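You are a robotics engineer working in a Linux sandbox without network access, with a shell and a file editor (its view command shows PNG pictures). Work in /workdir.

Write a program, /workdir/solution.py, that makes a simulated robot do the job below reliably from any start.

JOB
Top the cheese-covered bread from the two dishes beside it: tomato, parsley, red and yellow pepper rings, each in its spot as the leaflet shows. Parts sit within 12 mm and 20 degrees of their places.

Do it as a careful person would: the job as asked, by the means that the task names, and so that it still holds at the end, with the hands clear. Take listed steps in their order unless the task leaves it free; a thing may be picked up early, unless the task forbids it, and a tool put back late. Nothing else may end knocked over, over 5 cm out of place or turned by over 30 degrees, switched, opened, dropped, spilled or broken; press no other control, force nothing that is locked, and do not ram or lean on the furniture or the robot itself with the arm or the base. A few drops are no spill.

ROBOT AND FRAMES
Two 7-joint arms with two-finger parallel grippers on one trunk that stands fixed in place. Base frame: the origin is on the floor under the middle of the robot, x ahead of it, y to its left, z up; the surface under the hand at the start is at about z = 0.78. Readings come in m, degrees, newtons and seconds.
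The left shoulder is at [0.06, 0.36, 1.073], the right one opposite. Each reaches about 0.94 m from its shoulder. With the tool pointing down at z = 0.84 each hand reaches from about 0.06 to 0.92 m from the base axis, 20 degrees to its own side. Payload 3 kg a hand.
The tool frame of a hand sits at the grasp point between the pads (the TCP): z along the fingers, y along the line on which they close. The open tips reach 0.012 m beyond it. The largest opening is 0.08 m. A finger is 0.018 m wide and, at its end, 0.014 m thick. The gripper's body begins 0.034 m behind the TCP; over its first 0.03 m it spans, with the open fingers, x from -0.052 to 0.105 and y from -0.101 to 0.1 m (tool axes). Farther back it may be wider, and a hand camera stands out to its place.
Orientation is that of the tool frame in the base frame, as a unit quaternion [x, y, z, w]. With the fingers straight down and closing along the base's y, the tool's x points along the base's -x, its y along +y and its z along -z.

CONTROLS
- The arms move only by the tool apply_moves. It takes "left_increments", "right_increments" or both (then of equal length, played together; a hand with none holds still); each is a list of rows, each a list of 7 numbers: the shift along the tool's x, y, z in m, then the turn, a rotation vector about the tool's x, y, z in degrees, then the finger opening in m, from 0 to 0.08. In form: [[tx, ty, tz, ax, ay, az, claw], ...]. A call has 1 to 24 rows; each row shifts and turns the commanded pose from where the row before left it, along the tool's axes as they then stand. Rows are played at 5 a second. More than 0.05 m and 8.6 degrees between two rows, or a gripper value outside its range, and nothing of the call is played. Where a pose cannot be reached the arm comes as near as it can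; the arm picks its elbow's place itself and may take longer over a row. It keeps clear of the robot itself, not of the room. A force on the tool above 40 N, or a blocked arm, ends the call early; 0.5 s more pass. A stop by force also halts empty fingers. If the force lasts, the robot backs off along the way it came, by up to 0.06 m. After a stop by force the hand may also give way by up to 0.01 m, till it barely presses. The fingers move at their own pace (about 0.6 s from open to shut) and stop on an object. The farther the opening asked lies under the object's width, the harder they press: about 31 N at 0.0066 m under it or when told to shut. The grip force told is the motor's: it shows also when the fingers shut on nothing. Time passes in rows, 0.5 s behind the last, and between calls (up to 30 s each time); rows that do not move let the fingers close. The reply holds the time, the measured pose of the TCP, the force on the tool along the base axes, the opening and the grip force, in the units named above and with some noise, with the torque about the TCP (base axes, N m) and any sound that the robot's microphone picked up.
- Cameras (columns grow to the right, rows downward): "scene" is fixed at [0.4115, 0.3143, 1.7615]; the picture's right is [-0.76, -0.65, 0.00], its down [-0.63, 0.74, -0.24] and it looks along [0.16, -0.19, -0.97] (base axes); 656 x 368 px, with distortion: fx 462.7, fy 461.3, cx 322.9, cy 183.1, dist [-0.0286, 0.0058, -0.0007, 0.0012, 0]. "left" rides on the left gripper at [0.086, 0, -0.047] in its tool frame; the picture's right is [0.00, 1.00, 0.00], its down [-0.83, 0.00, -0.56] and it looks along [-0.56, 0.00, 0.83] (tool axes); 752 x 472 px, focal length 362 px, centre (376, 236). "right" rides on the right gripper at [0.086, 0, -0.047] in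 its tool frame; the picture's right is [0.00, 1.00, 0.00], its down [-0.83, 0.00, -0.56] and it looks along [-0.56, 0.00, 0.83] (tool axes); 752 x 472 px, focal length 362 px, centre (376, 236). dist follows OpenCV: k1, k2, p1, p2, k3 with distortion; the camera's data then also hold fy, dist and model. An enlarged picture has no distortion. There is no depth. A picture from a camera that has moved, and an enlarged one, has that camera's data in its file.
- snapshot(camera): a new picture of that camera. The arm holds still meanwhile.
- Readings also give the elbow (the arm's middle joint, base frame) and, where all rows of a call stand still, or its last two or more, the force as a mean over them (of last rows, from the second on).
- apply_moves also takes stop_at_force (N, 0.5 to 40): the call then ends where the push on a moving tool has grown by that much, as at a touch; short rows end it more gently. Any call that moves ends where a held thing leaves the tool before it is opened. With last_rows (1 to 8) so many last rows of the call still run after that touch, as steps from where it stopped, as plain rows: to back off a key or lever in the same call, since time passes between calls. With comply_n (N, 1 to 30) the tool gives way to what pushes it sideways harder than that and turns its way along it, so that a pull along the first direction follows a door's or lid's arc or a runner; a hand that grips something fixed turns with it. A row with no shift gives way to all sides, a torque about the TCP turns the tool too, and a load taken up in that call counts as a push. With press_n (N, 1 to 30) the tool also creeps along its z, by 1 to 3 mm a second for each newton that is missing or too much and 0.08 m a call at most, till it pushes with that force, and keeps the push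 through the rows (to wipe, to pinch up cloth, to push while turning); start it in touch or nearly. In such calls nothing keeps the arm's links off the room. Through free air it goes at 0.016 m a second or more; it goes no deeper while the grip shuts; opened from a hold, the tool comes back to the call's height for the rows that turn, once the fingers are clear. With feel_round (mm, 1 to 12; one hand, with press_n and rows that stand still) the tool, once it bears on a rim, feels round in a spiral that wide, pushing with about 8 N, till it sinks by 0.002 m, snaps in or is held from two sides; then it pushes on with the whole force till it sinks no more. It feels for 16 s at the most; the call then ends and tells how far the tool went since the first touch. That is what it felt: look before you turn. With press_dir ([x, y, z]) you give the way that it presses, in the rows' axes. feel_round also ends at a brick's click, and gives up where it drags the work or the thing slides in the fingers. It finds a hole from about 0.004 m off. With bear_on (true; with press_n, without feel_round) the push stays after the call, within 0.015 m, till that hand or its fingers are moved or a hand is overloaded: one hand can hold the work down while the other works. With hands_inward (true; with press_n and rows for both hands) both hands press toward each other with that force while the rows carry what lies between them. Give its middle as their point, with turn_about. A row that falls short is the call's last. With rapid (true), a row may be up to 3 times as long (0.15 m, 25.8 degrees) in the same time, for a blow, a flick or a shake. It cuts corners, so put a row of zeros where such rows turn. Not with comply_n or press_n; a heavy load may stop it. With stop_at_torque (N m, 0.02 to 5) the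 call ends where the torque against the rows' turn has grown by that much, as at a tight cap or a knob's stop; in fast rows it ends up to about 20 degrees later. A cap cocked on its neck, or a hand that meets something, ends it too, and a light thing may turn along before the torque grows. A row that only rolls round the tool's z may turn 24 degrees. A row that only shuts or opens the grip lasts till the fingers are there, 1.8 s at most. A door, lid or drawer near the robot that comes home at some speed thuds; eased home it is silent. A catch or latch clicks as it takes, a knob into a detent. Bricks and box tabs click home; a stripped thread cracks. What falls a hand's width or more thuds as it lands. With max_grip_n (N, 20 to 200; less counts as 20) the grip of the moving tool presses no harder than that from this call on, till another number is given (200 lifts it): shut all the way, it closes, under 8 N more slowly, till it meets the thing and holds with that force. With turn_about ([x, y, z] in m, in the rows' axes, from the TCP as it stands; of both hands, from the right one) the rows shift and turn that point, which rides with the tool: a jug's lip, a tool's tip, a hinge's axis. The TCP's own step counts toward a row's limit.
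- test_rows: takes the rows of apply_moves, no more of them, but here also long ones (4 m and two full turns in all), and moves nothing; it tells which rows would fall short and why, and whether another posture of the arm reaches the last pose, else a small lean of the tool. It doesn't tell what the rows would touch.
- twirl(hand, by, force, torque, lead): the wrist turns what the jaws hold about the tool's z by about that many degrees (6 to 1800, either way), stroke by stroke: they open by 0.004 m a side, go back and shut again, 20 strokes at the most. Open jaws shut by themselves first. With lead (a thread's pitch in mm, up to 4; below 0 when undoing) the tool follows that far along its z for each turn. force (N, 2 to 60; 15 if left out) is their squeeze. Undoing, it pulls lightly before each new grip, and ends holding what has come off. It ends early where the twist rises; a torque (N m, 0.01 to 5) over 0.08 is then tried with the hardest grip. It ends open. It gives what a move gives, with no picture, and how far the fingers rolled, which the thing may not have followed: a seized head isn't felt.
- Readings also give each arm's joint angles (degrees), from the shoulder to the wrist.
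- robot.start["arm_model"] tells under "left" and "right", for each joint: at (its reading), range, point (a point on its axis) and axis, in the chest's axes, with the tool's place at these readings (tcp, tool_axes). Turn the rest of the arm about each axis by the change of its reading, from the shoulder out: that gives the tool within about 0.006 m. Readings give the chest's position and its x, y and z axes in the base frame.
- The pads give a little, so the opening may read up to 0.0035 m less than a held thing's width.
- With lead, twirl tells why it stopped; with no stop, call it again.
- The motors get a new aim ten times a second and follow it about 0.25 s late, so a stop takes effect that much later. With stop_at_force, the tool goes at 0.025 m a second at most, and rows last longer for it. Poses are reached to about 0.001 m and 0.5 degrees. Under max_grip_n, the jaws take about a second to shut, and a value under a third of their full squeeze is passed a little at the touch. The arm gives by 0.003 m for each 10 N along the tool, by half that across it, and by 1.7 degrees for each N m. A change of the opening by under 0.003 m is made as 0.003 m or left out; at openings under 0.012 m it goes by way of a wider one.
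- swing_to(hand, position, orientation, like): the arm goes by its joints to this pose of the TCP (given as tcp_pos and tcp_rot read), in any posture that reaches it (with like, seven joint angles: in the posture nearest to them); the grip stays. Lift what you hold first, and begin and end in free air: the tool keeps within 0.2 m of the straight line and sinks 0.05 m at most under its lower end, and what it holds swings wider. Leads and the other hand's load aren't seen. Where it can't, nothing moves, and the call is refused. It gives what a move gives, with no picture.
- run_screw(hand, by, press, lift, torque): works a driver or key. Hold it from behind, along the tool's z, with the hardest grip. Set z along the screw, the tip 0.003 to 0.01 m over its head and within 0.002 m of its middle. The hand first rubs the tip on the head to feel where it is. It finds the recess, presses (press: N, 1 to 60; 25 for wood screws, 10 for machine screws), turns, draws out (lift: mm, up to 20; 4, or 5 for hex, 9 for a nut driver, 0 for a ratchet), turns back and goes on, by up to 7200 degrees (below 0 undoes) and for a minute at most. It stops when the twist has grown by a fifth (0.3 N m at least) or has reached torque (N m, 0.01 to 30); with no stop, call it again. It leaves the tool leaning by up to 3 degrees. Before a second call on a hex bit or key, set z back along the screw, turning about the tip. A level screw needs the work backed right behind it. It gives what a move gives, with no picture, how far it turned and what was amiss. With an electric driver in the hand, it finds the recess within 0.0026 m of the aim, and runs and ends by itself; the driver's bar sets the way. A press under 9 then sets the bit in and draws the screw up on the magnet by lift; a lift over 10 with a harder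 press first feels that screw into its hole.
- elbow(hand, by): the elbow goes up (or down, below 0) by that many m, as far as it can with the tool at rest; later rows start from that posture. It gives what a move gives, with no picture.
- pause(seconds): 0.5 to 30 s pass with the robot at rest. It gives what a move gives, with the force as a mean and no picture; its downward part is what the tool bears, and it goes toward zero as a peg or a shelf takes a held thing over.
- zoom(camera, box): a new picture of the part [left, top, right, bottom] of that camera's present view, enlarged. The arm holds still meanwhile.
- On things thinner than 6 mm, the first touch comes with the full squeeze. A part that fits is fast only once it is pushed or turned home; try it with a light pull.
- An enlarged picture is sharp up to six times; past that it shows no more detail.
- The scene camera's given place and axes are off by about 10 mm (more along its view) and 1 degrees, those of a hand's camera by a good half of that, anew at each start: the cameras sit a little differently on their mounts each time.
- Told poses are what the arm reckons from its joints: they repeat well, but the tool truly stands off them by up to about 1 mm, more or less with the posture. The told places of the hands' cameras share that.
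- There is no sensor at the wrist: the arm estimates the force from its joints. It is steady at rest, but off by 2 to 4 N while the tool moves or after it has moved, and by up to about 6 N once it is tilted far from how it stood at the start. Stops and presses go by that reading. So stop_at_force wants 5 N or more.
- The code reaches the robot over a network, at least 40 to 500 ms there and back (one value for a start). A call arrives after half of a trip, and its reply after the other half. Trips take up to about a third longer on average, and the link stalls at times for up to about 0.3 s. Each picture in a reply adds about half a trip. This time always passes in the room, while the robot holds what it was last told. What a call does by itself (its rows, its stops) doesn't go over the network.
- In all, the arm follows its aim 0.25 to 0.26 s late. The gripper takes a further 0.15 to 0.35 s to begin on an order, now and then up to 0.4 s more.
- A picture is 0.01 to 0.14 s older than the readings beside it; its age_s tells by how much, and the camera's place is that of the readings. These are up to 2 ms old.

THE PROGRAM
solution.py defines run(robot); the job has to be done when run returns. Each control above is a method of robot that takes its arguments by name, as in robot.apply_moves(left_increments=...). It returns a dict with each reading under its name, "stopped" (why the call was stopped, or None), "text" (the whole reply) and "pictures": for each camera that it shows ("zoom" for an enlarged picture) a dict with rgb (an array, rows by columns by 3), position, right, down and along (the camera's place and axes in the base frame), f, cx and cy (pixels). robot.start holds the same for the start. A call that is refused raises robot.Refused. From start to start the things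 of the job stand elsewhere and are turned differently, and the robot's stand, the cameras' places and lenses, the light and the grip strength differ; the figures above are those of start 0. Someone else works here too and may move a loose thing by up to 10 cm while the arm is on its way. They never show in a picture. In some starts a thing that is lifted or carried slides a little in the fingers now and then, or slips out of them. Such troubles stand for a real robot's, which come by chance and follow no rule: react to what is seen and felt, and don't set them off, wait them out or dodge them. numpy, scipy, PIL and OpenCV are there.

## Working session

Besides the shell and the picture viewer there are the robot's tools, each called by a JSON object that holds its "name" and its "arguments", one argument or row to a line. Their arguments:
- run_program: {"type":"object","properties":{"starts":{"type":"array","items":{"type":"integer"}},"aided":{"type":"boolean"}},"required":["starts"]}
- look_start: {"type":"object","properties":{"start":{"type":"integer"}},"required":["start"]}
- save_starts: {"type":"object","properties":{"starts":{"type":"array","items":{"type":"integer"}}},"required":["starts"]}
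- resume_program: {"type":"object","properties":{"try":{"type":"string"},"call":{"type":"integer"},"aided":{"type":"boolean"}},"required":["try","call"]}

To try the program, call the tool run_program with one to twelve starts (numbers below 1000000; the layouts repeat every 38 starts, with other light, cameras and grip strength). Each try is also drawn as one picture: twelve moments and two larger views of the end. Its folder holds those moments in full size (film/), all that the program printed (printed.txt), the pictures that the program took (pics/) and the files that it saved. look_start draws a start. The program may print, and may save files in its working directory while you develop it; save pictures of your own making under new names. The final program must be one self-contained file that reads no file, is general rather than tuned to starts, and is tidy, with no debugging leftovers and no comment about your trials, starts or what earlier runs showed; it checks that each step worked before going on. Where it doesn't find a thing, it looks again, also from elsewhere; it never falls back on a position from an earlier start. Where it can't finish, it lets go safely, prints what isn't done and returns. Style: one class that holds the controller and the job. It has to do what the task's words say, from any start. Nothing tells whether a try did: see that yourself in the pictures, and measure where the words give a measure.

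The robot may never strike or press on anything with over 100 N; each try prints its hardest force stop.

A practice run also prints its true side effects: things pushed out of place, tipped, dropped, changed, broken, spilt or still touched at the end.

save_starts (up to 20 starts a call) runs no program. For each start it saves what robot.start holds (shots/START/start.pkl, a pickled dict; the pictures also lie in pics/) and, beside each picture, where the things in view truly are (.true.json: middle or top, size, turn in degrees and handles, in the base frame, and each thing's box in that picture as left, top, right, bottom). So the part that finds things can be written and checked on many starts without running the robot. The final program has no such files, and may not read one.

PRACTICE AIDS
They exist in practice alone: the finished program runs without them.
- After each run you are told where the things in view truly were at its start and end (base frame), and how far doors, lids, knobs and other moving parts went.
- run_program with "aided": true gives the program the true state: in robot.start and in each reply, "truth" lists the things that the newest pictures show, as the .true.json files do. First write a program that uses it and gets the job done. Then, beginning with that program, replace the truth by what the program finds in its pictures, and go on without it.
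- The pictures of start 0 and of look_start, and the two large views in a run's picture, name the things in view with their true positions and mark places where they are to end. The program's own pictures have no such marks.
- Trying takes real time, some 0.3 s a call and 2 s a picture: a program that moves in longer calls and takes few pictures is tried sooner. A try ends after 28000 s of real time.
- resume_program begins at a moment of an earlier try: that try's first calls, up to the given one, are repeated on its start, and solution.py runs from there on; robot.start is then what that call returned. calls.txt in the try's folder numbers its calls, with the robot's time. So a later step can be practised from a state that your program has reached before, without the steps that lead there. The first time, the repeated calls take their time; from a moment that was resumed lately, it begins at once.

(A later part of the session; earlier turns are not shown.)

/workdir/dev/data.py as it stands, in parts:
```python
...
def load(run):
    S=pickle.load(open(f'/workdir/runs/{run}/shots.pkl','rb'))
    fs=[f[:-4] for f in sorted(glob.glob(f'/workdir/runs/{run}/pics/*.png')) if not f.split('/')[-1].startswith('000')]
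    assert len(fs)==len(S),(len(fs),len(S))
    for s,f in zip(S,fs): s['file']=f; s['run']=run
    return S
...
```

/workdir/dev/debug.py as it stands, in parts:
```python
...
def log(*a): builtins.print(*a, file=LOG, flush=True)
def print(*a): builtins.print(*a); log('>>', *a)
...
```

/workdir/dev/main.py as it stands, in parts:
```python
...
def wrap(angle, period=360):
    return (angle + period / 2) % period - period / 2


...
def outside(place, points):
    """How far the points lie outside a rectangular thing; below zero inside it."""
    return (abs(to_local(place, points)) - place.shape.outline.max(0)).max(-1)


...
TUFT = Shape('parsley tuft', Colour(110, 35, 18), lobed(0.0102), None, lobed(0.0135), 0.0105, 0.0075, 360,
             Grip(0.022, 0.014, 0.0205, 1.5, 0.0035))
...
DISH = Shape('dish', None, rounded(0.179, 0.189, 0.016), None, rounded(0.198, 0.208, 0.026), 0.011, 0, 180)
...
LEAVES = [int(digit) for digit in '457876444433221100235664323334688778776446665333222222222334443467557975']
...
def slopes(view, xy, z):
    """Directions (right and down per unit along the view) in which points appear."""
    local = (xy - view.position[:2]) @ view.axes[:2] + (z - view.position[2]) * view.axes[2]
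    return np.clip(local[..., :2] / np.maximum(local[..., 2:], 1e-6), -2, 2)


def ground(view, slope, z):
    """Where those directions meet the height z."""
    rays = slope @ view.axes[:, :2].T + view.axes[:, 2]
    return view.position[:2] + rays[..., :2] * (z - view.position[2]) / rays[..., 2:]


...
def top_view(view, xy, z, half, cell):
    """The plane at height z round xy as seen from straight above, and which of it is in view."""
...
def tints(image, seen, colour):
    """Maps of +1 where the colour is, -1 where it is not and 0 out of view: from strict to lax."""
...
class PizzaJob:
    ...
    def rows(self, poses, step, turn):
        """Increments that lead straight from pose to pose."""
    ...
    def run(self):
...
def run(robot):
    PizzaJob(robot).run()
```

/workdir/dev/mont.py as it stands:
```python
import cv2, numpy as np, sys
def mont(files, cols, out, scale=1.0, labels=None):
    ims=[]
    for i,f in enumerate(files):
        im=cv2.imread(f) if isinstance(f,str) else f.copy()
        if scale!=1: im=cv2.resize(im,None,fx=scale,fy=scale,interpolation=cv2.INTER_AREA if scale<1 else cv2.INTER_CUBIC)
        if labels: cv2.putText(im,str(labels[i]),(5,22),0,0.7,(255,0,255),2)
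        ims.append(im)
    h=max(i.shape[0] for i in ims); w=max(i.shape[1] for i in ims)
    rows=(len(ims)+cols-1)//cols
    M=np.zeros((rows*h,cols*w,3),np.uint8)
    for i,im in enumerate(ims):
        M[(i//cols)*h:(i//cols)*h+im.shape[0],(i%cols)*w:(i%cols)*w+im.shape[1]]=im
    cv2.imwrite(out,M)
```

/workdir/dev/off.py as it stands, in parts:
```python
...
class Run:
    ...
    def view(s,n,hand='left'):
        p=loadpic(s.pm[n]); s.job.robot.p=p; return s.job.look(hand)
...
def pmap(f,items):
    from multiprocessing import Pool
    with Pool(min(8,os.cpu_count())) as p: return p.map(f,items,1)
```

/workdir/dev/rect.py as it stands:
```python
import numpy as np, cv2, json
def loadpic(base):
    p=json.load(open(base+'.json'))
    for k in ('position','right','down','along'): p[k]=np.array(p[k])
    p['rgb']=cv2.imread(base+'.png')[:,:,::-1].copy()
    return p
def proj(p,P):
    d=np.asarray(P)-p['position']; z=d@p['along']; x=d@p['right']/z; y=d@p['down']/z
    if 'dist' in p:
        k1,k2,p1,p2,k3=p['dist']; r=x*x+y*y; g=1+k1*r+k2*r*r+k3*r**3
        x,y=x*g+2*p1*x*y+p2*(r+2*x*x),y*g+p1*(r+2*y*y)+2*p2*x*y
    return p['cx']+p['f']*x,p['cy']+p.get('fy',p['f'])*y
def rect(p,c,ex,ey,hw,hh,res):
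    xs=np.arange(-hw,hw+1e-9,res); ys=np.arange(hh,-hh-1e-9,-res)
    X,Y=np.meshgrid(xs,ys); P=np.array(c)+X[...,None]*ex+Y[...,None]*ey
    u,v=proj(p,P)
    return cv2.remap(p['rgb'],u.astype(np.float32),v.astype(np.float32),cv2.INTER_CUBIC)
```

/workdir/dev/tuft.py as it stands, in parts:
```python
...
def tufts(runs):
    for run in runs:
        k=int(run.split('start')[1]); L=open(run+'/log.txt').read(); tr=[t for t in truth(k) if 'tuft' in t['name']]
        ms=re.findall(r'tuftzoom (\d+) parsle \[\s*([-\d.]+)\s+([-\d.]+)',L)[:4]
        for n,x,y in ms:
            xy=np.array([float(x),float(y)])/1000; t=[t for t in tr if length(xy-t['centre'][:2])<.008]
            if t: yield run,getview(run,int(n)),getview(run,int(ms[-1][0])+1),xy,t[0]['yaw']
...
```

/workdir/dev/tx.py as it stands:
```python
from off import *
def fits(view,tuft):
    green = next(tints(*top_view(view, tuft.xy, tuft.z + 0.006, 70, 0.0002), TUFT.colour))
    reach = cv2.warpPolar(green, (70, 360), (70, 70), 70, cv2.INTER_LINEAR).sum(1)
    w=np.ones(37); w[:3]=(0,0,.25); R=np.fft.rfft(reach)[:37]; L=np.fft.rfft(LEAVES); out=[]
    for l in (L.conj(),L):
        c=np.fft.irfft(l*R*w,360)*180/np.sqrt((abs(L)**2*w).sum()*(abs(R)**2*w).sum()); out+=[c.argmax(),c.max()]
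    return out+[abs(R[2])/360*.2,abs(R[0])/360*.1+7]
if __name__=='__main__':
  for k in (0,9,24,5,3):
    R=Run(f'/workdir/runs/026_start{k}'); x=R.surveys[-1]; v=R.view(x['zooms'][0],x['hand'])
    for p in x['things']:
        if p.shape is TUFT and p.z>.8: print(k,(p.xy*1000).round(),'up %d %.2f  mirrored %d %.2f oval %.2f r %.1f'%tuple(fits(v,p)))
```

```bash
cd /workdir && cat > dev/tv.py <<'P'
from off import *
from tx import fits
R=Run('/workdir/runs/032_start61'); rows=[]
for x in R.surveys[1:5]:
    v=R.view(x['zooms'][0],x['hand']); ims=[]
    for p in sorted([p for p in x['things'] if p.shape is TUFT and p.z>.8],key=lambda p:(round(p.xy[0]*1000/30),p.xy[1])):
        print(x['n'],(p.xy*1000).round(),p.yaw,'up %d %.2f  mirrored %d %.2f oval %.2f r %.1f'%tuple(fits(v,p)))
        im,seen=top_view(v,p.xy,p.z+.006,70,.0002); g=next(tints(im,seen,TUFT.colour))
        ims+= [np.clip(im*1.4,0,255).astype(np.uint8)[...,::-1], np.dstack([((g+1)*127).astype(np.uint8)]*3)]
    rows.append(np.hstack(ims))
cv2.imwrite('/workdir/dev/a.png',cv2.resize(np.vstack(rows),None,fx=1.3,fy=1.3))
P
cd dev && python tv.py
```

```text
171 [ 586. -168.] 220.0 up 220 0.58  mirrored 190 0.35 oval 0.49 r 10.9
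171 [ 589. -107.] 221.0 up 221 0.79  mirrored 29 0.43 oval 0.87 r 10.7
171 [ 654. -170.] 357.0 up 357 0.53  mirrored 358 0.53 oval 0.66 r 11.1
171 [ 651. -107.] 222.0 up 222 0.64  mirrored 2 0.62 oval 0.94 r 10.9
199 [ 586. -168.] 224.0 up 225 0.41  mirrored 63 0.53 oval 0.36 r 11.1
199 [ 589. -107.] 222.0 up 222 0.73  mirrored 63 0.49 oval 0.59 r 10.7
199 [ 652. -170.] 94.0 up 94 0.38  mirrored 113 0.39 oval 0.78 r 11.1
199 [ 651. -107.] 223.0 up 223 0.62  mirrored 358 0.36 oval 0.35 r 10.9
231 [ 586. -168.] 222.0 up 222 0.45  mirrored 351 0.31 oval 0.28 r 11.0
231 [ 589. -107.] 222.0 up 222 0.76  mirrored 358 0.37 oval 0.71 r 10.7
231 [ 649. -168.] 210.0 up 210 0.54  mirrored 347 0.39 oval 0.54 r 11.2
231 [ 652. -107.] 221.0 up 221 0.65  mirrored 0 0.47 oval 0.66 r 10.9
258 [ 586. -168.] 221.0 up 221 0.57  mirrored 354 0.36 oval 0.45 r 10.9
258 [ 589. -107.] 221.0 up 221 0.77  mirrored 30 0.44 oval 0.85 r 10.7
258 [ 651. -171.] 224.0 up 224 0.47  mirrored 358 0.48 oval 0.53 r 11.1
258 [ 651. -107.] 222.0 up 222 0.65  mirrored 2 0.59 oval 0.98 r 10.9
```

View /workdir/dev/a.png

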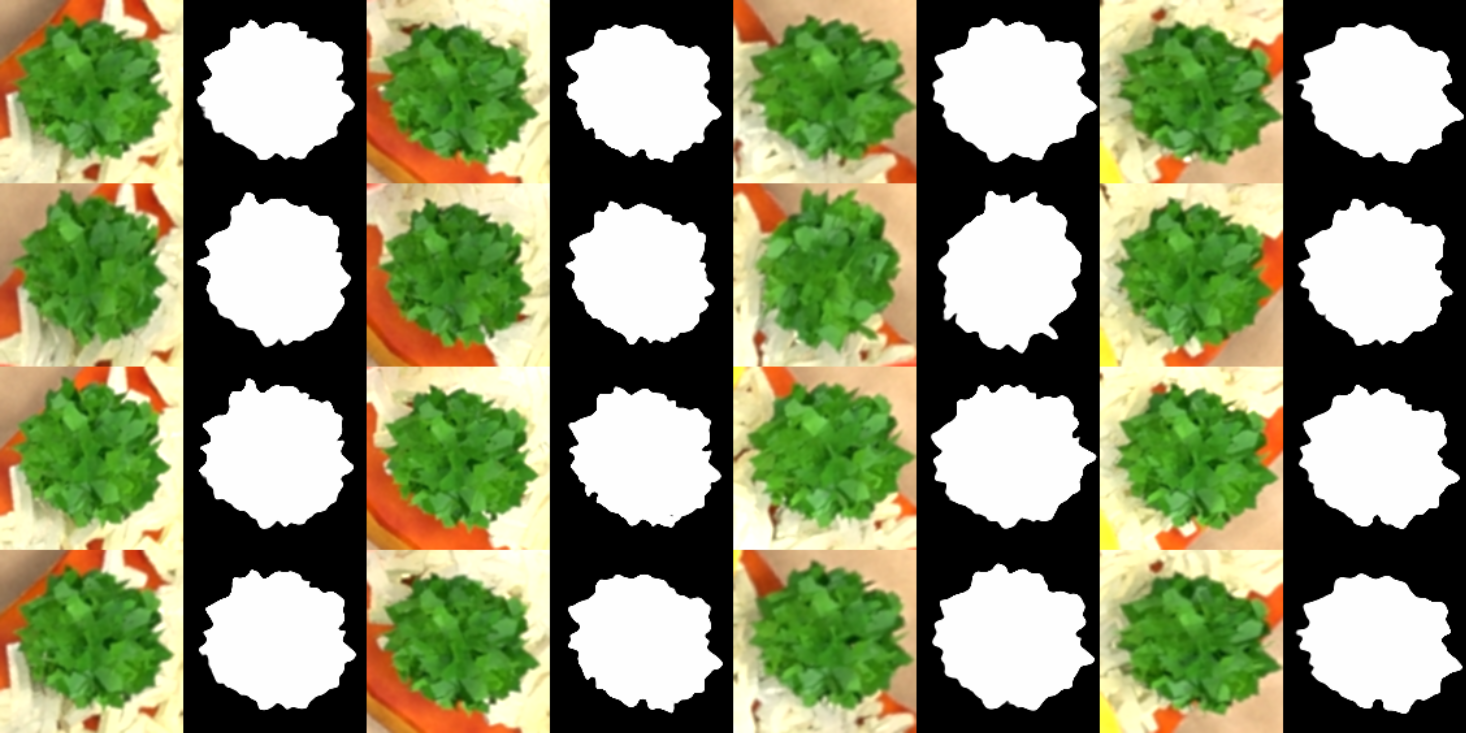

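```bash
cd /workdir && cat > dev/tuftset.py <<'P'
from off import *
def one(run):
    out=[]
    try: R=Run(run)
    except Exception as e: return out
    for si,x in enumerate(R.surveys):
        if len(x['zooms'])==0: continue
        aims=[x['things'][0]]+[p for p in x['things'] if p.shape is DISH]
        for n,a in zip(x['zooms'],aims):
            ps=[p for p in x['things'] if p.shape is TUFT and outside(a,p.xy)<0 and p.score>.65]
            if not ps: continue
            v=R.view(n,x['hand'])
            for p in ps:
                d=dict(run=run[-14:],si=si,n=n,yaw=p.yaw,z=p.z,xy=p.xy,bread=x['things'][0].yaw,slant=(v.position[:2]-p.xy)/(v.position[2]-p.z))
                for h in (6,9,11,13): d[h]=top_view(v,p.xy,p.z+h/1000,70,.0002)
                d['c']={h:ground(v,slopes(v,p.xy,p.z+.008),p.z+h/1000) for h in (6,)}
                out.append(d)
    return out
runs=[r for r in sorted(glob.glob('/workdir/runs/0[23]*_start*')) if r.split('/')[-1][:3] in('021','022','023','024','027','028','032')]
D=sum(pmap(one,runs),[]); print(len(runs),len(D)); pickle.dump(D,open('/workdir/dev/tufts.pkl','wb'))
P
cd dev && time python tuftset.py && cat > tu.py <<'P'
from off import *
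D=pickle.load(open('/workdir/dev/tufts.pkl','rb'))
for d in D:
    if d['run'].endswith('032_start61') and d['yaw']==357: d['yaw']=222
def outline(d):
    g=next(tints(*d[6],TUFT.colour)); return cv2.warpPolar(g,(70,360),(70,70),70,cv2.INTER_LINEAR).sum(1)
def corr(sig,tem,w):
    R=np.fft.rfft(sig)[:37]; L=np.fft.rfft(tem)[:37]
    return np.fft.irfft(L.conj()*R*w,360)*180/np.sqrt((abs(L)**2*w).sum()*(abs(R)**2*w).sum())
def margin(c,yaw):
    e=abs(wrap(np.arange(360)-yaw)); return c[e<12].max(),c[e>20].max(),wrap(c.argmax()-yaw)
W=np.ones(37); W[:3]=(0,0,.25)
def report(name,cs):
    m=np.array([margin(c,d['yaw']) for c,d in zip(cs,D)]); g=m[:,0]-m[:,1]
    for lab,sel in(('dish',np.array([d['z']<.8 for d in D])),('bread',np.array([d['z']>.8 for d in D]))):
        print(name,lab,sel.sum(),'true %.2f/%.2f'%(np.median(m[sel,0]),m[sel,0].min()),'margin',np.percentile(g[sel],[0,1,5,50]).round(2),'wrong',(g[sel]<0).sum(),'sd %.1f'%m[sel&(g>0),2].std())
C0=[corr(outline(d),LEAVES,W) for d in D]; report('outline',C0)
def band(d,h,a,b):
    return cv2.warpPolar(np.log(d[h][0][...,1]+5),(70,360),(70,70),70,cv2.INTER_LINEAR)[:,a:b].mean(1)
if __name__=='__main__':
  for h in (9,11,13):
    for a,b in ((15,25),(20,35),(25,35),(30,40),(25,40),(35,45)):
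        S=[band(d,h,a,b) for d in D]; T=np.mean([np.roll((s-s.mean())/s.std(),-int(round(d['yaw']))) for s,d in zip(S,D)],0)
        w=np.ones(37); w[:2]=0
        C=[corr(s,T,w) for s in S]; report(f'{h} {a}-{b} alone',C); report(f'{h} {a}-{b} sum  ',[(p+q)/2 for p,q in zip(C,C0)])
P
python tu.py
```

```text
55 656
outline dish 363 true nan/nan margin [nan nan nan nan] wrong 48 sd 0.2
outline bread 293 true 0.70/-0.15 margin [-0.91 -0.86 -0.71  0.31] wrong 67 sd 0.6
9 15-25 alone dish 363 true 0.62/-0.30 margin [-1.07 -0.96 -0.7   0.1 ] wrong 136 sd 5.4
9 15-25 alone bread 293 true 0.68/-0.46 margin [-1.15 -1.06 -0.89  0.12] wrong 100 sd 6.7
9 15-25 sum   dish 363 true nan/nan margin [nan nan nan nan] wrong 55 sd 1.1
9 15-25 sum   bread 293 true 0.66/-0.30 margin [-0.95 -0.84 -0.72  0.26] wrong 75 sd 1.3
9 20-35 alone dish 363 true 0.71/-0.27 margin [-0.93 -0.84 -0.63  0.32] wrong 67 sd 3.4
9 20-35 alone bread 293 true 0.72/-0.31 margin [-1.03 -0.98 -0.72  0.29] wrong 78 sd 3.8
9 20-35 sum   dish 363 true nan/nan margin [nan nan nan nan] wrong 48 sd 0.9
9 20-35 sum   bread 293 true 0.70/-0.18 margin [-0.9  -0.85 -0.76  0.34] wrong 71 sd 1.1
9 25-35 alone dish 363 true 0.70/-0.17 margin [-0.91 -0.81 -0.54  0.31] wrong 65 sd 3.0
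9 25-35 alone bread 293 true 0.70/-0.21 margin [-1.03 -0.9  -0.68  0.27] wrong 80 sd 2.6
9 25-35 sum   dish 363 true nan/nan margin [nan nan nan nan] wrong 48 sd 1.0
9 25-35 sum   bread 293 true 0.69/-0.13 margin [-0.9  -0.85 -0.74  0.36] wrong 66 sd 1.0
9 30-40 alone dish 363 true 0.71/0.01 margin [-0.7  -0.66 -0.52  0.33] wrong 62 sd 2.2
9 30-40 alone bread 293 true 0.72/-0.20 margin [-0.94 -0.87 -0.7   0.33] wrong 73 sd 1.8
9 30-40 sum   dish 363 true nan/nan margin [nan nan nan nan] wrong 48 sd 0.9
9 30-40 sum   bread 293 true 0.70/-0.10 margin [-0.88 -0.8  -0.74  0.44] wrong 66 sd 1.0
9 25-40 alone dish 363 true 0.73/-0.11 margin [-0.79 -0.72 -0.57  0.36] wrong 59 sd 2.3
9 25-40 alone bread 293 true 0.73/-0.17 margin [-0.97 -0.89 -0.69  0.34] wrong 73 sd 1.9
9 25-40 sum   dish 363 true nan/nan margin [nan nan nan nan] wrong 48 sd 0.9
9 25-40 sum   bread 293 true 0.71/-0.12 margin [-0.9  -0.81 -0.75  0.43] wrong 66 sd 1.0
9 35-45 alone dish 363 true 0.69/-0.07 margin [-0.92 -0.76 -0.61  0.29] wrong 61 sd 1.3
9 35-45 alone bread 293 true 0.71/-0.05 margin [-0.87 -0.83 -0.67  0.33] wrong 65 sd 1.9
9 35-45 sum   dish 363 true nan/nan margin [nan nan nan nan] wrong 48 sd 0.7
9 35-45 sum   bread 293 true 0.70/-0.10 margin [-0.84 -0.78 -0.72  0.46] wrong 66 sd 1.0
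11 15-25 alone dish 363 true 0.72/-0.20 margin [-1.09 -0.88 -0.73  0.22] wrong 99 sd 3.9
11 15-25 alone bread 293 true 0.79/-0.47 margin [-1.07 -1.01 -0.79  0.35] wrong 68 sd 4.1
11 15-25 sum   dish 363 true nan/nan margin [nan nan nan nan] wrong 48 sd 0.9
11 15-25 sum   bread 293 true 0.73/-0.28 margin [-0.97 -0.84 -0.72  0.39] wrong 66 sd 1.2
11 20-35 alone dish 363 true 0.82/-0.22 margin [-0.94 -0.9  -0.76  0.53] wrong 54 sd 2.0
11 20-35 alone bread 293 true 0.85/-0.19 margin [-1.07 -0.84 -0.78  0.51] wrong 66 sd 2.6
11 20-35 sum   dish 363 true nan/nan margin [nan nan nan nan] wrong 48 sd 0.8
11 20-35 sum   bread 293 true 0.77/-0.17 margin [-0.86 -0.85 -0.76  0.5 ] wrong 66 sd 1.1
11 25-35 alone dish 363 true 0.81/-0.10 margin [-0.92 -0.84 -0.73  0.48] wrong 48 sd 2.7
11 25-35 alone bread 293 true 0.84/-0.15 margin [-1.03 -0.92 -0.75  0.47] wrong 66 sd 2.3
11 25-35 sum   dish 363 true nan/nan margin [nan nan nan nan] wrong 48 sd 0.8
11 25-35 sum   bread 293 true 0.76/-0.15 margin [-0.87 -0.82 -0.74  0.49] wrong 66 sd 1.1
11 30-40 alone dish 363 true 0.77/0.00 margin [-0.81 -0.72 -0.6   0.43] wrong 55 sd 1.8
11 30-40 alone bread 293 true 0.80/-0.13 margin [-0.94 -0.91 -0.77  0.45] wrong 66 sd 2.3
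11 30-40 sum   dish 363 true nan/nan margin [nan nan nan nan] wrong 48 sd 0.9
11 30-40 sum   bread 293 true 0.74/-0.12 margin [-0.84 -0.81 -0.74  0.46] wrong 66 sd 1.3
11 25-40 alone dish 363 true 0.81/-0.06 margin [-0.85 -0.79 -0.72  0.5 ] wrong 54 sd 1.8
11 25-40 alone bread 293 true 0.83/-0.08 margin [-0.97 -0.89 -0.78  0.49] wrong 66 sd 2.3
11 25-40 sum   dish 363 true nan/nan margin [nan nan nan nan] wrong 48 sd 0.8
11 25-40 sum   bread 293 true 0.76/-0.09 margin [-0.86 -0.81 -0.75  0.5 ] wrong 66 sd 1.2
11 35-45 alone dish 363 true 0.73/-0.15 margin [-0.93 -0.85 -0.64  0.34] wrong 56 sd 1.6
11 35-45 alone bread 293 true 0.78/-0.10 margin [-0.95 -0.8  -0.67  0.33] wrong 67 sd 1.7
11 35-45 sum   dish 363 true nan/nan margin [nan nan nan nan] wrong 48 sd 0.9
11 35-45 sum   bread 293 true 0.73/-0.14 margin [-0.87 -0.73 -0.68  0.51] wrong 66 sd 1.2
13 15-25 alone dish 363 true 0.76/-0.31 margin [-1.08 -1.02 -0.68  0.27] wrong 66 sd 3.3
13 15-25 alone bread 293 true 0.85/-0.27 margin [-0.98 -0.89 -0.73  0.4 ] wrong 67 sd 2.7
13 15-25 sum   dish 363 true nan/nan margin [nan nan nan nan] wrong 48 sd 0.6
13 15-25 sum   bread 293 true 0.77/-0.18 margin [-0.95 -0.88 -0.72  0.46] wrong 66 sd 1.0
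13 20-35 alone dish 363 true 0.83/-0.27 margin [-1.15 -1.08 -0.75  0.39] wrong 50 sd 2.3
13 20-35 alone bread 293 true 0.90/-0.25 margin [-1.08 -0.93 -0.79  0.48] wrong 66 sd 2.3
13 20-35 sum   dish 363 true nan/nan margin [nan nan nan nan] wrong 48 sd 0.6
13 20-35 sum   bread 293 true 0.79/-0.11 margin [-0.92 -0.86 -0.73  0.51] wrong 66 sd 1.1
13 25-35 alone dish 363 true 0.79/-0.22 margin [-1.05 -0.98 -0.65  0.38] wrong 55 sd 2.3
13 25-35 alone bread 293 true 0.88/-0.24 margin [-1.08 -0.89 -0.76  0.47] wrong 66 sd 2.3
13 25-35 sum   dish 363 true nan/nan margin [nan nan nan nan] wrong 48 sd 0.7
13 25-35 sum   bread 293 true 0.79/-0.12 margin [-0.9  -0.84 -0.74  0.5 ] wrong 66 sd 1.2
13 30-40 alone dish 363 true 0.72/-0.05 margin [-0.82 -0.78 -0.63  0.4 ] wrong 62 sd 2.4
13 30-40 alone bread 293 true 0.79/-0.10 margin [-0.93 -0.83 -0.73  0.47] wrong 65 sd 2.3
13 30-40 sum   dish 363 true nan/nan margin [nan nan nan nan] wrong 48 sd 0.8
13 30-40 sum   bread 293 true 0.74/-0.12 margin [-0.84 -0.8  -0.74  0.5 ] wrong 66 sd 1.4
13 25-40 alone dish 363 true 0.79/-0.17 margin [-1.   -0.88 -0.7   0.42] wrong 49 sd 2.3
13 25-40 alone bread 293 true 0.85/-0.19 margin [-1.03 -0.84 -0.76  0.51] wrong 66 sd 2.2
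13 25-40 sum   dish 363 true nan/nan margin [nan nan nan nan] wrong 48 sd 0.7
13 25-40 sum   bread 293 true 0.78/-0.09 margin [-0.89 -0.82 -0.74  0.53] wrong 66 sd 1.2
13 35-45 alone dish 363 true 0.61/-0.06 margin [-0.75 -0.68 -0.53  0.19] wrong 74 sd 2.3
13 35-45 alone bread 293 true 0.71/-0.10 margin [-0.83 -0.72 -0.58  0.28] wrong 71 sd 1.8
13 35-45 sum   dish 363 true nan/nan margin [nan nan nan nan] wrong 48 sd 0.9
13 35-45 sum   bread 293 true 0.71/-0.05 margin [-0.79 -0.68 -0.61  0.45] wrong 67 sd 1.1
real	0m5.871s
user	0m7.958s
sys	0m2.097s
/workdir/dev/tu.py:9: RuntimeWarning: invalid value encountered in divide
  return np.fft.irfft(L.conj()*R*w,360)*180/np.sqrt((abs(L)**2*w).sum()*(abs(R)**2*w).sum())
```

```bash
cd /workdir/dev && python - <<'P'
import re
s=open('tu.py').read()
s=s.replace("for d in D:\n    if d['run']","D=[d for d in D if not(d['yaw']==0) and d[6][1].all()]\nfor d in D:\n    if d['run']",1)
s=s.replace("for h in (9,11,13):","for h in (11,13):").replace("((15,25),(20,35),(25,35),(30,40),(25,40),(35,45))","((20,35),(25,40),(20,40))")
open('tu.py','w').write(s)
P
python tu.py; python - <<'P'
from tu import *
for c,d in zip(C0,D):
    m=margin(c,d['yaw'])
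    if not m[0]-m[1]>.06: print(d['run'],d['si'],d['z'],d['yaw'],np.round(m,2),d['slant'].round(2))
P
```

```text
outline dish 309 true 0.75/0.54 margin [0.07 0.11 0.16 0.31] wrong 0 sd 0.2
outline bread 227 true 0.73/0.31 margin [-0.19  0.02  0.11  0.34] wrong 2 sd 0.3
11 20-35 alone dish 309 true 0.85/0.58 margin [0.09 0.17 0.26 0.57] wrong 0 sd 2.0
11 20-35 alone bread 227 true 0.87/0.27 margin [-0.51  0.25  0.37  0.57] wrong 1 sd 2.6
11 20-35 sum   dish 309 true 0.79/0.61 margin [0.27 0.3  0.34 0.52] wrong 0 sd 0.8
11 20-35 sum   bread 227 true 0.79/0.30 margin [-0.39  0.25  0.35  0.54] wrong 1 sd 1.0
11 25-40 alone dish 309 true 0.83/0.56 margin [0.15 0.2  0.3  0.53] wrong 0 sd 1.8
11 25-40 alone bread 227 true 0.86/0.16 margin [-0.63  0.31  0.37  0.53] wrong 1 sd 2.3
11 25-40 sum   dish 309 true 0.78/0.60 margin [0.2  0.26 0.34 0.5 ] wrong 0 sd 0.8
11 25-40 sum   bread 227 true 0.79/0.24 margin [-0.45  0.28  0.36  0.52] wrong 1 sd 1.1
11 20-40 alone dish 309 true 0.84/0.58 margin [0.17 0.22 0.34 0.57] wrong 0 sd 1.9
11 20-40 alone bread 227 true 0.87/0.17 margin [-0.62  0.33  0.39  0.58] wrong 1 sd 2.4
11 20-40 sum   dish 309 true 0.79/0.61 margin [0.23 0.29 0.35 0.51] wrong 0 sd 0.8
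11 20-40 sum   bread 227 true 0.80/0.24 margin [-0.45  0.29  0.35  0.53] wrong 1 sd 1.1
13 20-35 alone dish 309 true 0.85/0.46 margin [-0.04  0.05  0.11  0.44] wrong 2 sd 1.6
13 20-35 alone bread 227 true 0.91/-0.02 margin [-0.91  0.29  0.38  0.52] wrong 1 sd 2.2
13 20-35 sum   dish 309 true 0.79/0.57 margin [0.3  0.33 0.39 0.55] wrong 0 sd 0.6
13 20-35 sum   bread 227 true 0.82/0.15 margin [-0.59  0.22  0.32  0.56] wrong 1 sd 1.0
13 25-40 alone dish 309 true 0.80/0.50 margin [-0.01  0.09  0.2   0.45] wrong 1 sd 1.6
13 25-40 alone bread 227 true 0.88/0.05 margin [-0.8   0.18  0.35  0.57] wrong 1 sd 2.2
13 25-40 sum   dish 309 true 0.77/0.58 margin [0.14 0.26 0.32 0.51] wrong 0 sd 0.7
13 25-40 sum   bread 227 true 0.80/0.18 margin [-0.54  0.24  0.31  0.57] wrong 1 sd 1.1
13 20-40 alone dish 309 true 0.83/0.56 margin [0.05 0.12 0.22 0.48] wrong 0 sd 1.6
13 20-40 alone bread 227 true 0.91/-0.01 margin [-0.88  0.19  0.33  0.56] wrong 1 sd 2.3
13 20-40 sum   dish 309 true 0.78/0.61 margin [0.22 0.32 0.36 0.53] wrong 0 sd 0.7
13 20-40 sum   bread 227 true 0.81/0.17 margin [-0.57  0.24  0.34  0.57] wrong 1 sd 1.1
outline dish 309 true 0.75/0.54 margin [0.07 0.11 0.16 0.31] wrong 0 sd 0.2
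outline bread 227 true 0.73/0.31 margin [-0.19  0.02  0.11  0.34] wrong 2 sd 0.3
ns/023_start14 7 0.814 27.0 [   0.43    0.62 -164.  ] [-0.37 -0.04]
027_start10004 3 0.814 221.0 [0.43 0.4  1.  ] [-0.46  0.42]
s/032_start137 1 0.814 220.0 [0.49 0.48 0.  ] [-0.55  0.29]
ns/032_start23 1 0.814 221.0 [0.5  0.47 0.  ] [-0.56  0.29]
ns/032_start23 2 0.814 222.0 [0.31 0.28 0.  ] [-0.34  0.56]
ns/032_start61 1 0.814 222 [  0.53   0.53 135.  ] [-0.57  0.26]
ns/032_start61 2 0.814 94.0 [0.38 0.33 0.  ] [-0.35  0.52]
ns/032_start61 3 0.814 210.0 [0.54 0.49 0.  ] [-0.47  0.4 ]
ns/032_start61 4 0.814 224.0 [0.47 0.45 0.  ] [-0.56  0.26]
```

```bash
cd /workdir/dev && cat > tu2.py <<'P'
from tu import *
for d in D:
    if d['run'].endswith('023_start14') and d['yaw']==27: d['yaw']=223
def bandh(view,p,h,a,b):
    im,_=top_view(view,p.xy,p.z+h,70,.0002); return cv2.warpPolar(np.log(im[...,1]+5),(70,360),(70,70),70,cv2.INTER_LINEAR)[:,a:b].mean(1)
w=np.ones(37); w[:2]=0
for h,a,b in((11,20,40),(13,20,35)):
    S=[band(d,h,a,b) for d in D]; T=np.mean([np.roll((s-s.mean())/s.std(),-int(round(d['yaw']))) for s,d in zip(S,D)],0)
    T72=np.fft.irfft(np.fft.rfft(T)[:37],72); dig=np.round((T72-T72.min())/np.ptp(T72)*9).astype(int); print(''.join(map(str,dig)))
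    C=[corr(s,dig,w) for s in S]; report('alone',C); report('sum',[(p+q)/2 for p,q in zip(C,C0)])
    print(np.percentile([c.max() for c in C],[0,1,5]),np.percentile([((p+q)/2).max() for p,q in zip(C,C0)],[0,1,5]))
    for k in (0,9,24,5,3):
        R=Run(f'/workdir/runs/026_start{k}'); x=R.surveys[-1]; v=R.view(x['zooms'][0],x['hand'])
        for p in x['things']:
            if p.shape is TUFT and p.z>.8:
                d={6:top_view(v,p.xy,p.z+.006,70,.0002)}; c0=corr(outline(d),LEAVES,W); c1=corr(bandh(v,p,h/1000,a,b),dig,w); c=(c0+c1)/2
                print('   ',k,(p.xy*1000).round(),'outline %.2f tex %.2f sum %.2f at %d'%(c0.max(),c1.max(),c.max(),c.argmax()))
P
python tu2.py
```

```text
outline dish 309 true 0.75/0.54 margin [0.07 0.11 0.16 0.31] wrong 0 sd 0.2
outline bread 227 true 0.73/0.31 margin [-0.19  0.02  0.11  0.34] wrong 2 sd 0.3
986311232112222112334677753221014676666667887532235554433344444322356789
alone dish 309 true 0.84/0.58 margin [0.18 0.22 0.34 0.57] wrong 0 sd 1.9
alone bread 227 true 0.87/0.67 margin [0.28 0.33 0.38 0.57] wrong 0 sd 2.4
sum dish 309 true 0.79/0.61 margin [0.22 0.28 0.35 0.51] wrong 0 sd 0.8
sum bread 227 true 0.79/0.52 margin [0.24 0.29 0.35 0.53] wrong 0 sd 1.1
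[0.58052709 0.65644832 0.72833   ] [0.52076627 0.58899511 0.66565064]
    0 [518. 105.] outline 0.80 tex 0.90 sum 0.84 at 225
    0 [583. 104.] outline 0.77 tex 0.92 sum 0.83 at 222
    0 [518.  41.] outline 0.34 tex 0.55 sum 0.33 at 262
    0 [581.  41.] outline 0.51 tex 0.73 sum 0.62 at 223
    9 [341. 291.] outline 0.63 tex 0.81 sum 0.71 at 269
    9 [387. 336.] outline 0.44 tex 0.60 sum 0.32 at 306
    9 [387. 245.] outline 0.62 tex 0.76 sum 0.69 at 269
    9 [434. 291.] outline 0.54 tex 0.81 sum 0.67 at 268
    24 [391. 291.] outline 0.65 tex 0.88 sum 0.76 at 266
    24 [439. 334.] outline 0.44 tex 0.58 sum 0.34 at 314
    24 [436. 244.] outline 0.68 tex 0.86 sum 0.77 at 268
    24 [483. 287.] outline 0.51 tex 0.85 sum 0.68 at 267
    5 [589. 106.] outline 0.78 tex 0.83 sum 0.80 at 224
    5 [653. 102.] outline 0.78 tex 0.89 sum 0.83 at 225
    5 [646.  43.] outline 0.69 tex 0.79 sum 0.73 at 224
    5 [595.  38.] outline 0.46 tex 0.46 sum 0.30 at 89
    3 [ 518. -105.] outline 0.84 tex 0.85 sum 0.84 at 224
    3 [ 575. -106.] outline 0.43 tex 0.44 sum 0.39 at 104
    3 [ 581. -170.] outline 0.60 tex 0.77 sum 0.68 at 223
862012221122221112344677753110002456655566666543223344321122222222357899
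alone dish 309 true 0.85/0.44 margin [-0.05  0.04  0.11  0.44] wrong 2 sd 1.6
alone bread 227 true 0.91/0.62 margin [0.21 0.31 0.38 0.52] wrong 0 sd 2.3
sum dish 309 true 0.79/0.56 margin [0.29 0.32 0.39 0.55] wrong 0 sd 0.6
sum bread 227 true 0.81/0.49 margin [0.21 0.23 0.32 0.55] wrong 0 sd 1.0
[0.49257401 0.60774739 0.68538247] [0.49411565 0.61573991 0.668374  ]
    0 [518. 105.] outline 0.80 tex 0.91 sum 0.85 at 225
    0 [583. 104.] outline 0.77 tex 0.96 sum 0.85 at 222
    0 [518.  41.] outline 0.34 tex 0.46 sum 0.29 at 263
    0 [581.  41.] outline 0.51 tex 0.90 sum 0.70 at 224
    9 [341. 291.] outline 0.63 tex 0.90 sum 0.75 at 269
    9 [387. 336.] outline 0.44 tex 0.53 sum 0.28 at 307
    9 [387. 245.] outline 0.62 tex 0.84 sum 0.73 at 270
    9 [434. 291.] outline 0.54 tex 0.93 sum 0.73 at 269
    24 [391. 291.] outline 0.65 tex 0.91 sum 0.78 at 266
    24 [439. 334.] outline 0.44 tex 0.49 sum 0.29 at 314
    24 [436. 244.] outline 0.68 tex 0.89 sum 0.79 at 269
    24 [483. 287.] outline 0.51 tex 0.91 sum 0.71 at 268
    5 [589. 106.] outline 0.78 tex 0.89 sum 0.83 at 224
    5 [653. 102.] outline 0.78 tex 0.94 sum 0.86 at 225
    5 [646.  43.] outline 0.69 tex 0.92 sum 0.80 at 223
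    5 [595.  38.] outline 0.46 tex 0.44 sum 0.29 at 84
    3 [ 518. -105.] outline 0.84 tex 0.88 sum 0.85 at 224
    3 [ 575. -106.] outline 0.43 tex 0.33 sum 0.30 at 300
    3 [ 581. -170.] outline 0.60 tex 0.85 sum 0.72 at 223
```

```bash
cd /workdir/dev && sed -i 's/for h in (6,9,11,13)/for h in (6,11,12,13)/' tuftset.py && python tuftset.py && sed -i 's/for h,a,b in((11,20,40),(13,20,35)):/w[2]=.25\nfor h,a,b in((12,20,38),(12,18,36)):/' tu2.py && python tu2.py | awk '!/outline 0/ || /sum 0.[0-5]/'
```

```text
55 656
outline dish 309 true 0.75/0.54 margin [0.07 0.11 0.16 0.31] wrong 0 sd 0.2
outline bread 227 true 0.73/0.31 margin [-0.19  0.02  0.11  0.34] wrong 2 sd 0.3
974112221112221112334678753111003566665666776543223444322233333212356899
alone dish 309 true 0.85/0.57 margin [0.01 0.12 0.24 0.49] wrong 0 sd 1.8
alone bread 227 true 0.90/0.69 margin [0.34 0.37 0.41 0.56] wrong 0 sd 2.5
sum dish 309 true 0.79/0.62 margin [0.29 0.33 0.38 0.57] wrong 0 sd 0.7
sum bread 227 true 0.80/0.53 margin [0.26 0.28 0.37 0.57] wrong 0 sd 1.2
[0.57167559 0.65776186 0.72916187] [0.52559232 0.62141161 0.67558166]
    0 [518.  41.] outline 0.34 tex 0.47 sum 0.29 at 262
    9 [387. 336.] outline 0.44 tex 0.52 sum 0.28 at 306
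    24 [439. 334.] outline 0.44 tex 0.50 sum 0.30 at 314
    5 [595.  38.] outline 0.46 tex 0.53 sum 0.29 at 86
    3 [ 575. -106.] outline 0.43 tex 0.41 sum 0.33 at 104
874112221122221112334677763111013566666666666543223444321222233212346899
alone dish 309 true 0.85/0.58 margin [-0.02  0.11  0.21  0.49] wrong 2 sd 1.7
alone bread 227 true 0.90/0.65 margin [0.32 0.34 0.41 0.56] wrong 0 sd 2.5
sum dish 309 true 0.79/0.62 margin [0.32 0.34 0.4  0.56] wrong 0 sd 0.7
sum bread 227 true 0.81/0.51 margin [0.24 0.28 0.36 0.57] wrong 0 sd 1.2
[0.58483666 0.64912476 0.72179461] [0.50650352 0.62399036 0.68009128]
    0 [518.  41.] outline 0.34 tex 0.55 sum 0.33 at 262
    9 [387. 336.] outline 0.44 tex 0.57 sum 0.30 at 307
    24 [439. 334.] outline 0.44 tex 0.54 sum 0.32 at 314
    5 [595.  38.] outline 0.46 tex 0.50 sum 0.32 at 84
    3 [ 575. -106.] outline 0.43 tex 0.42 sum 0.36 at 104
```

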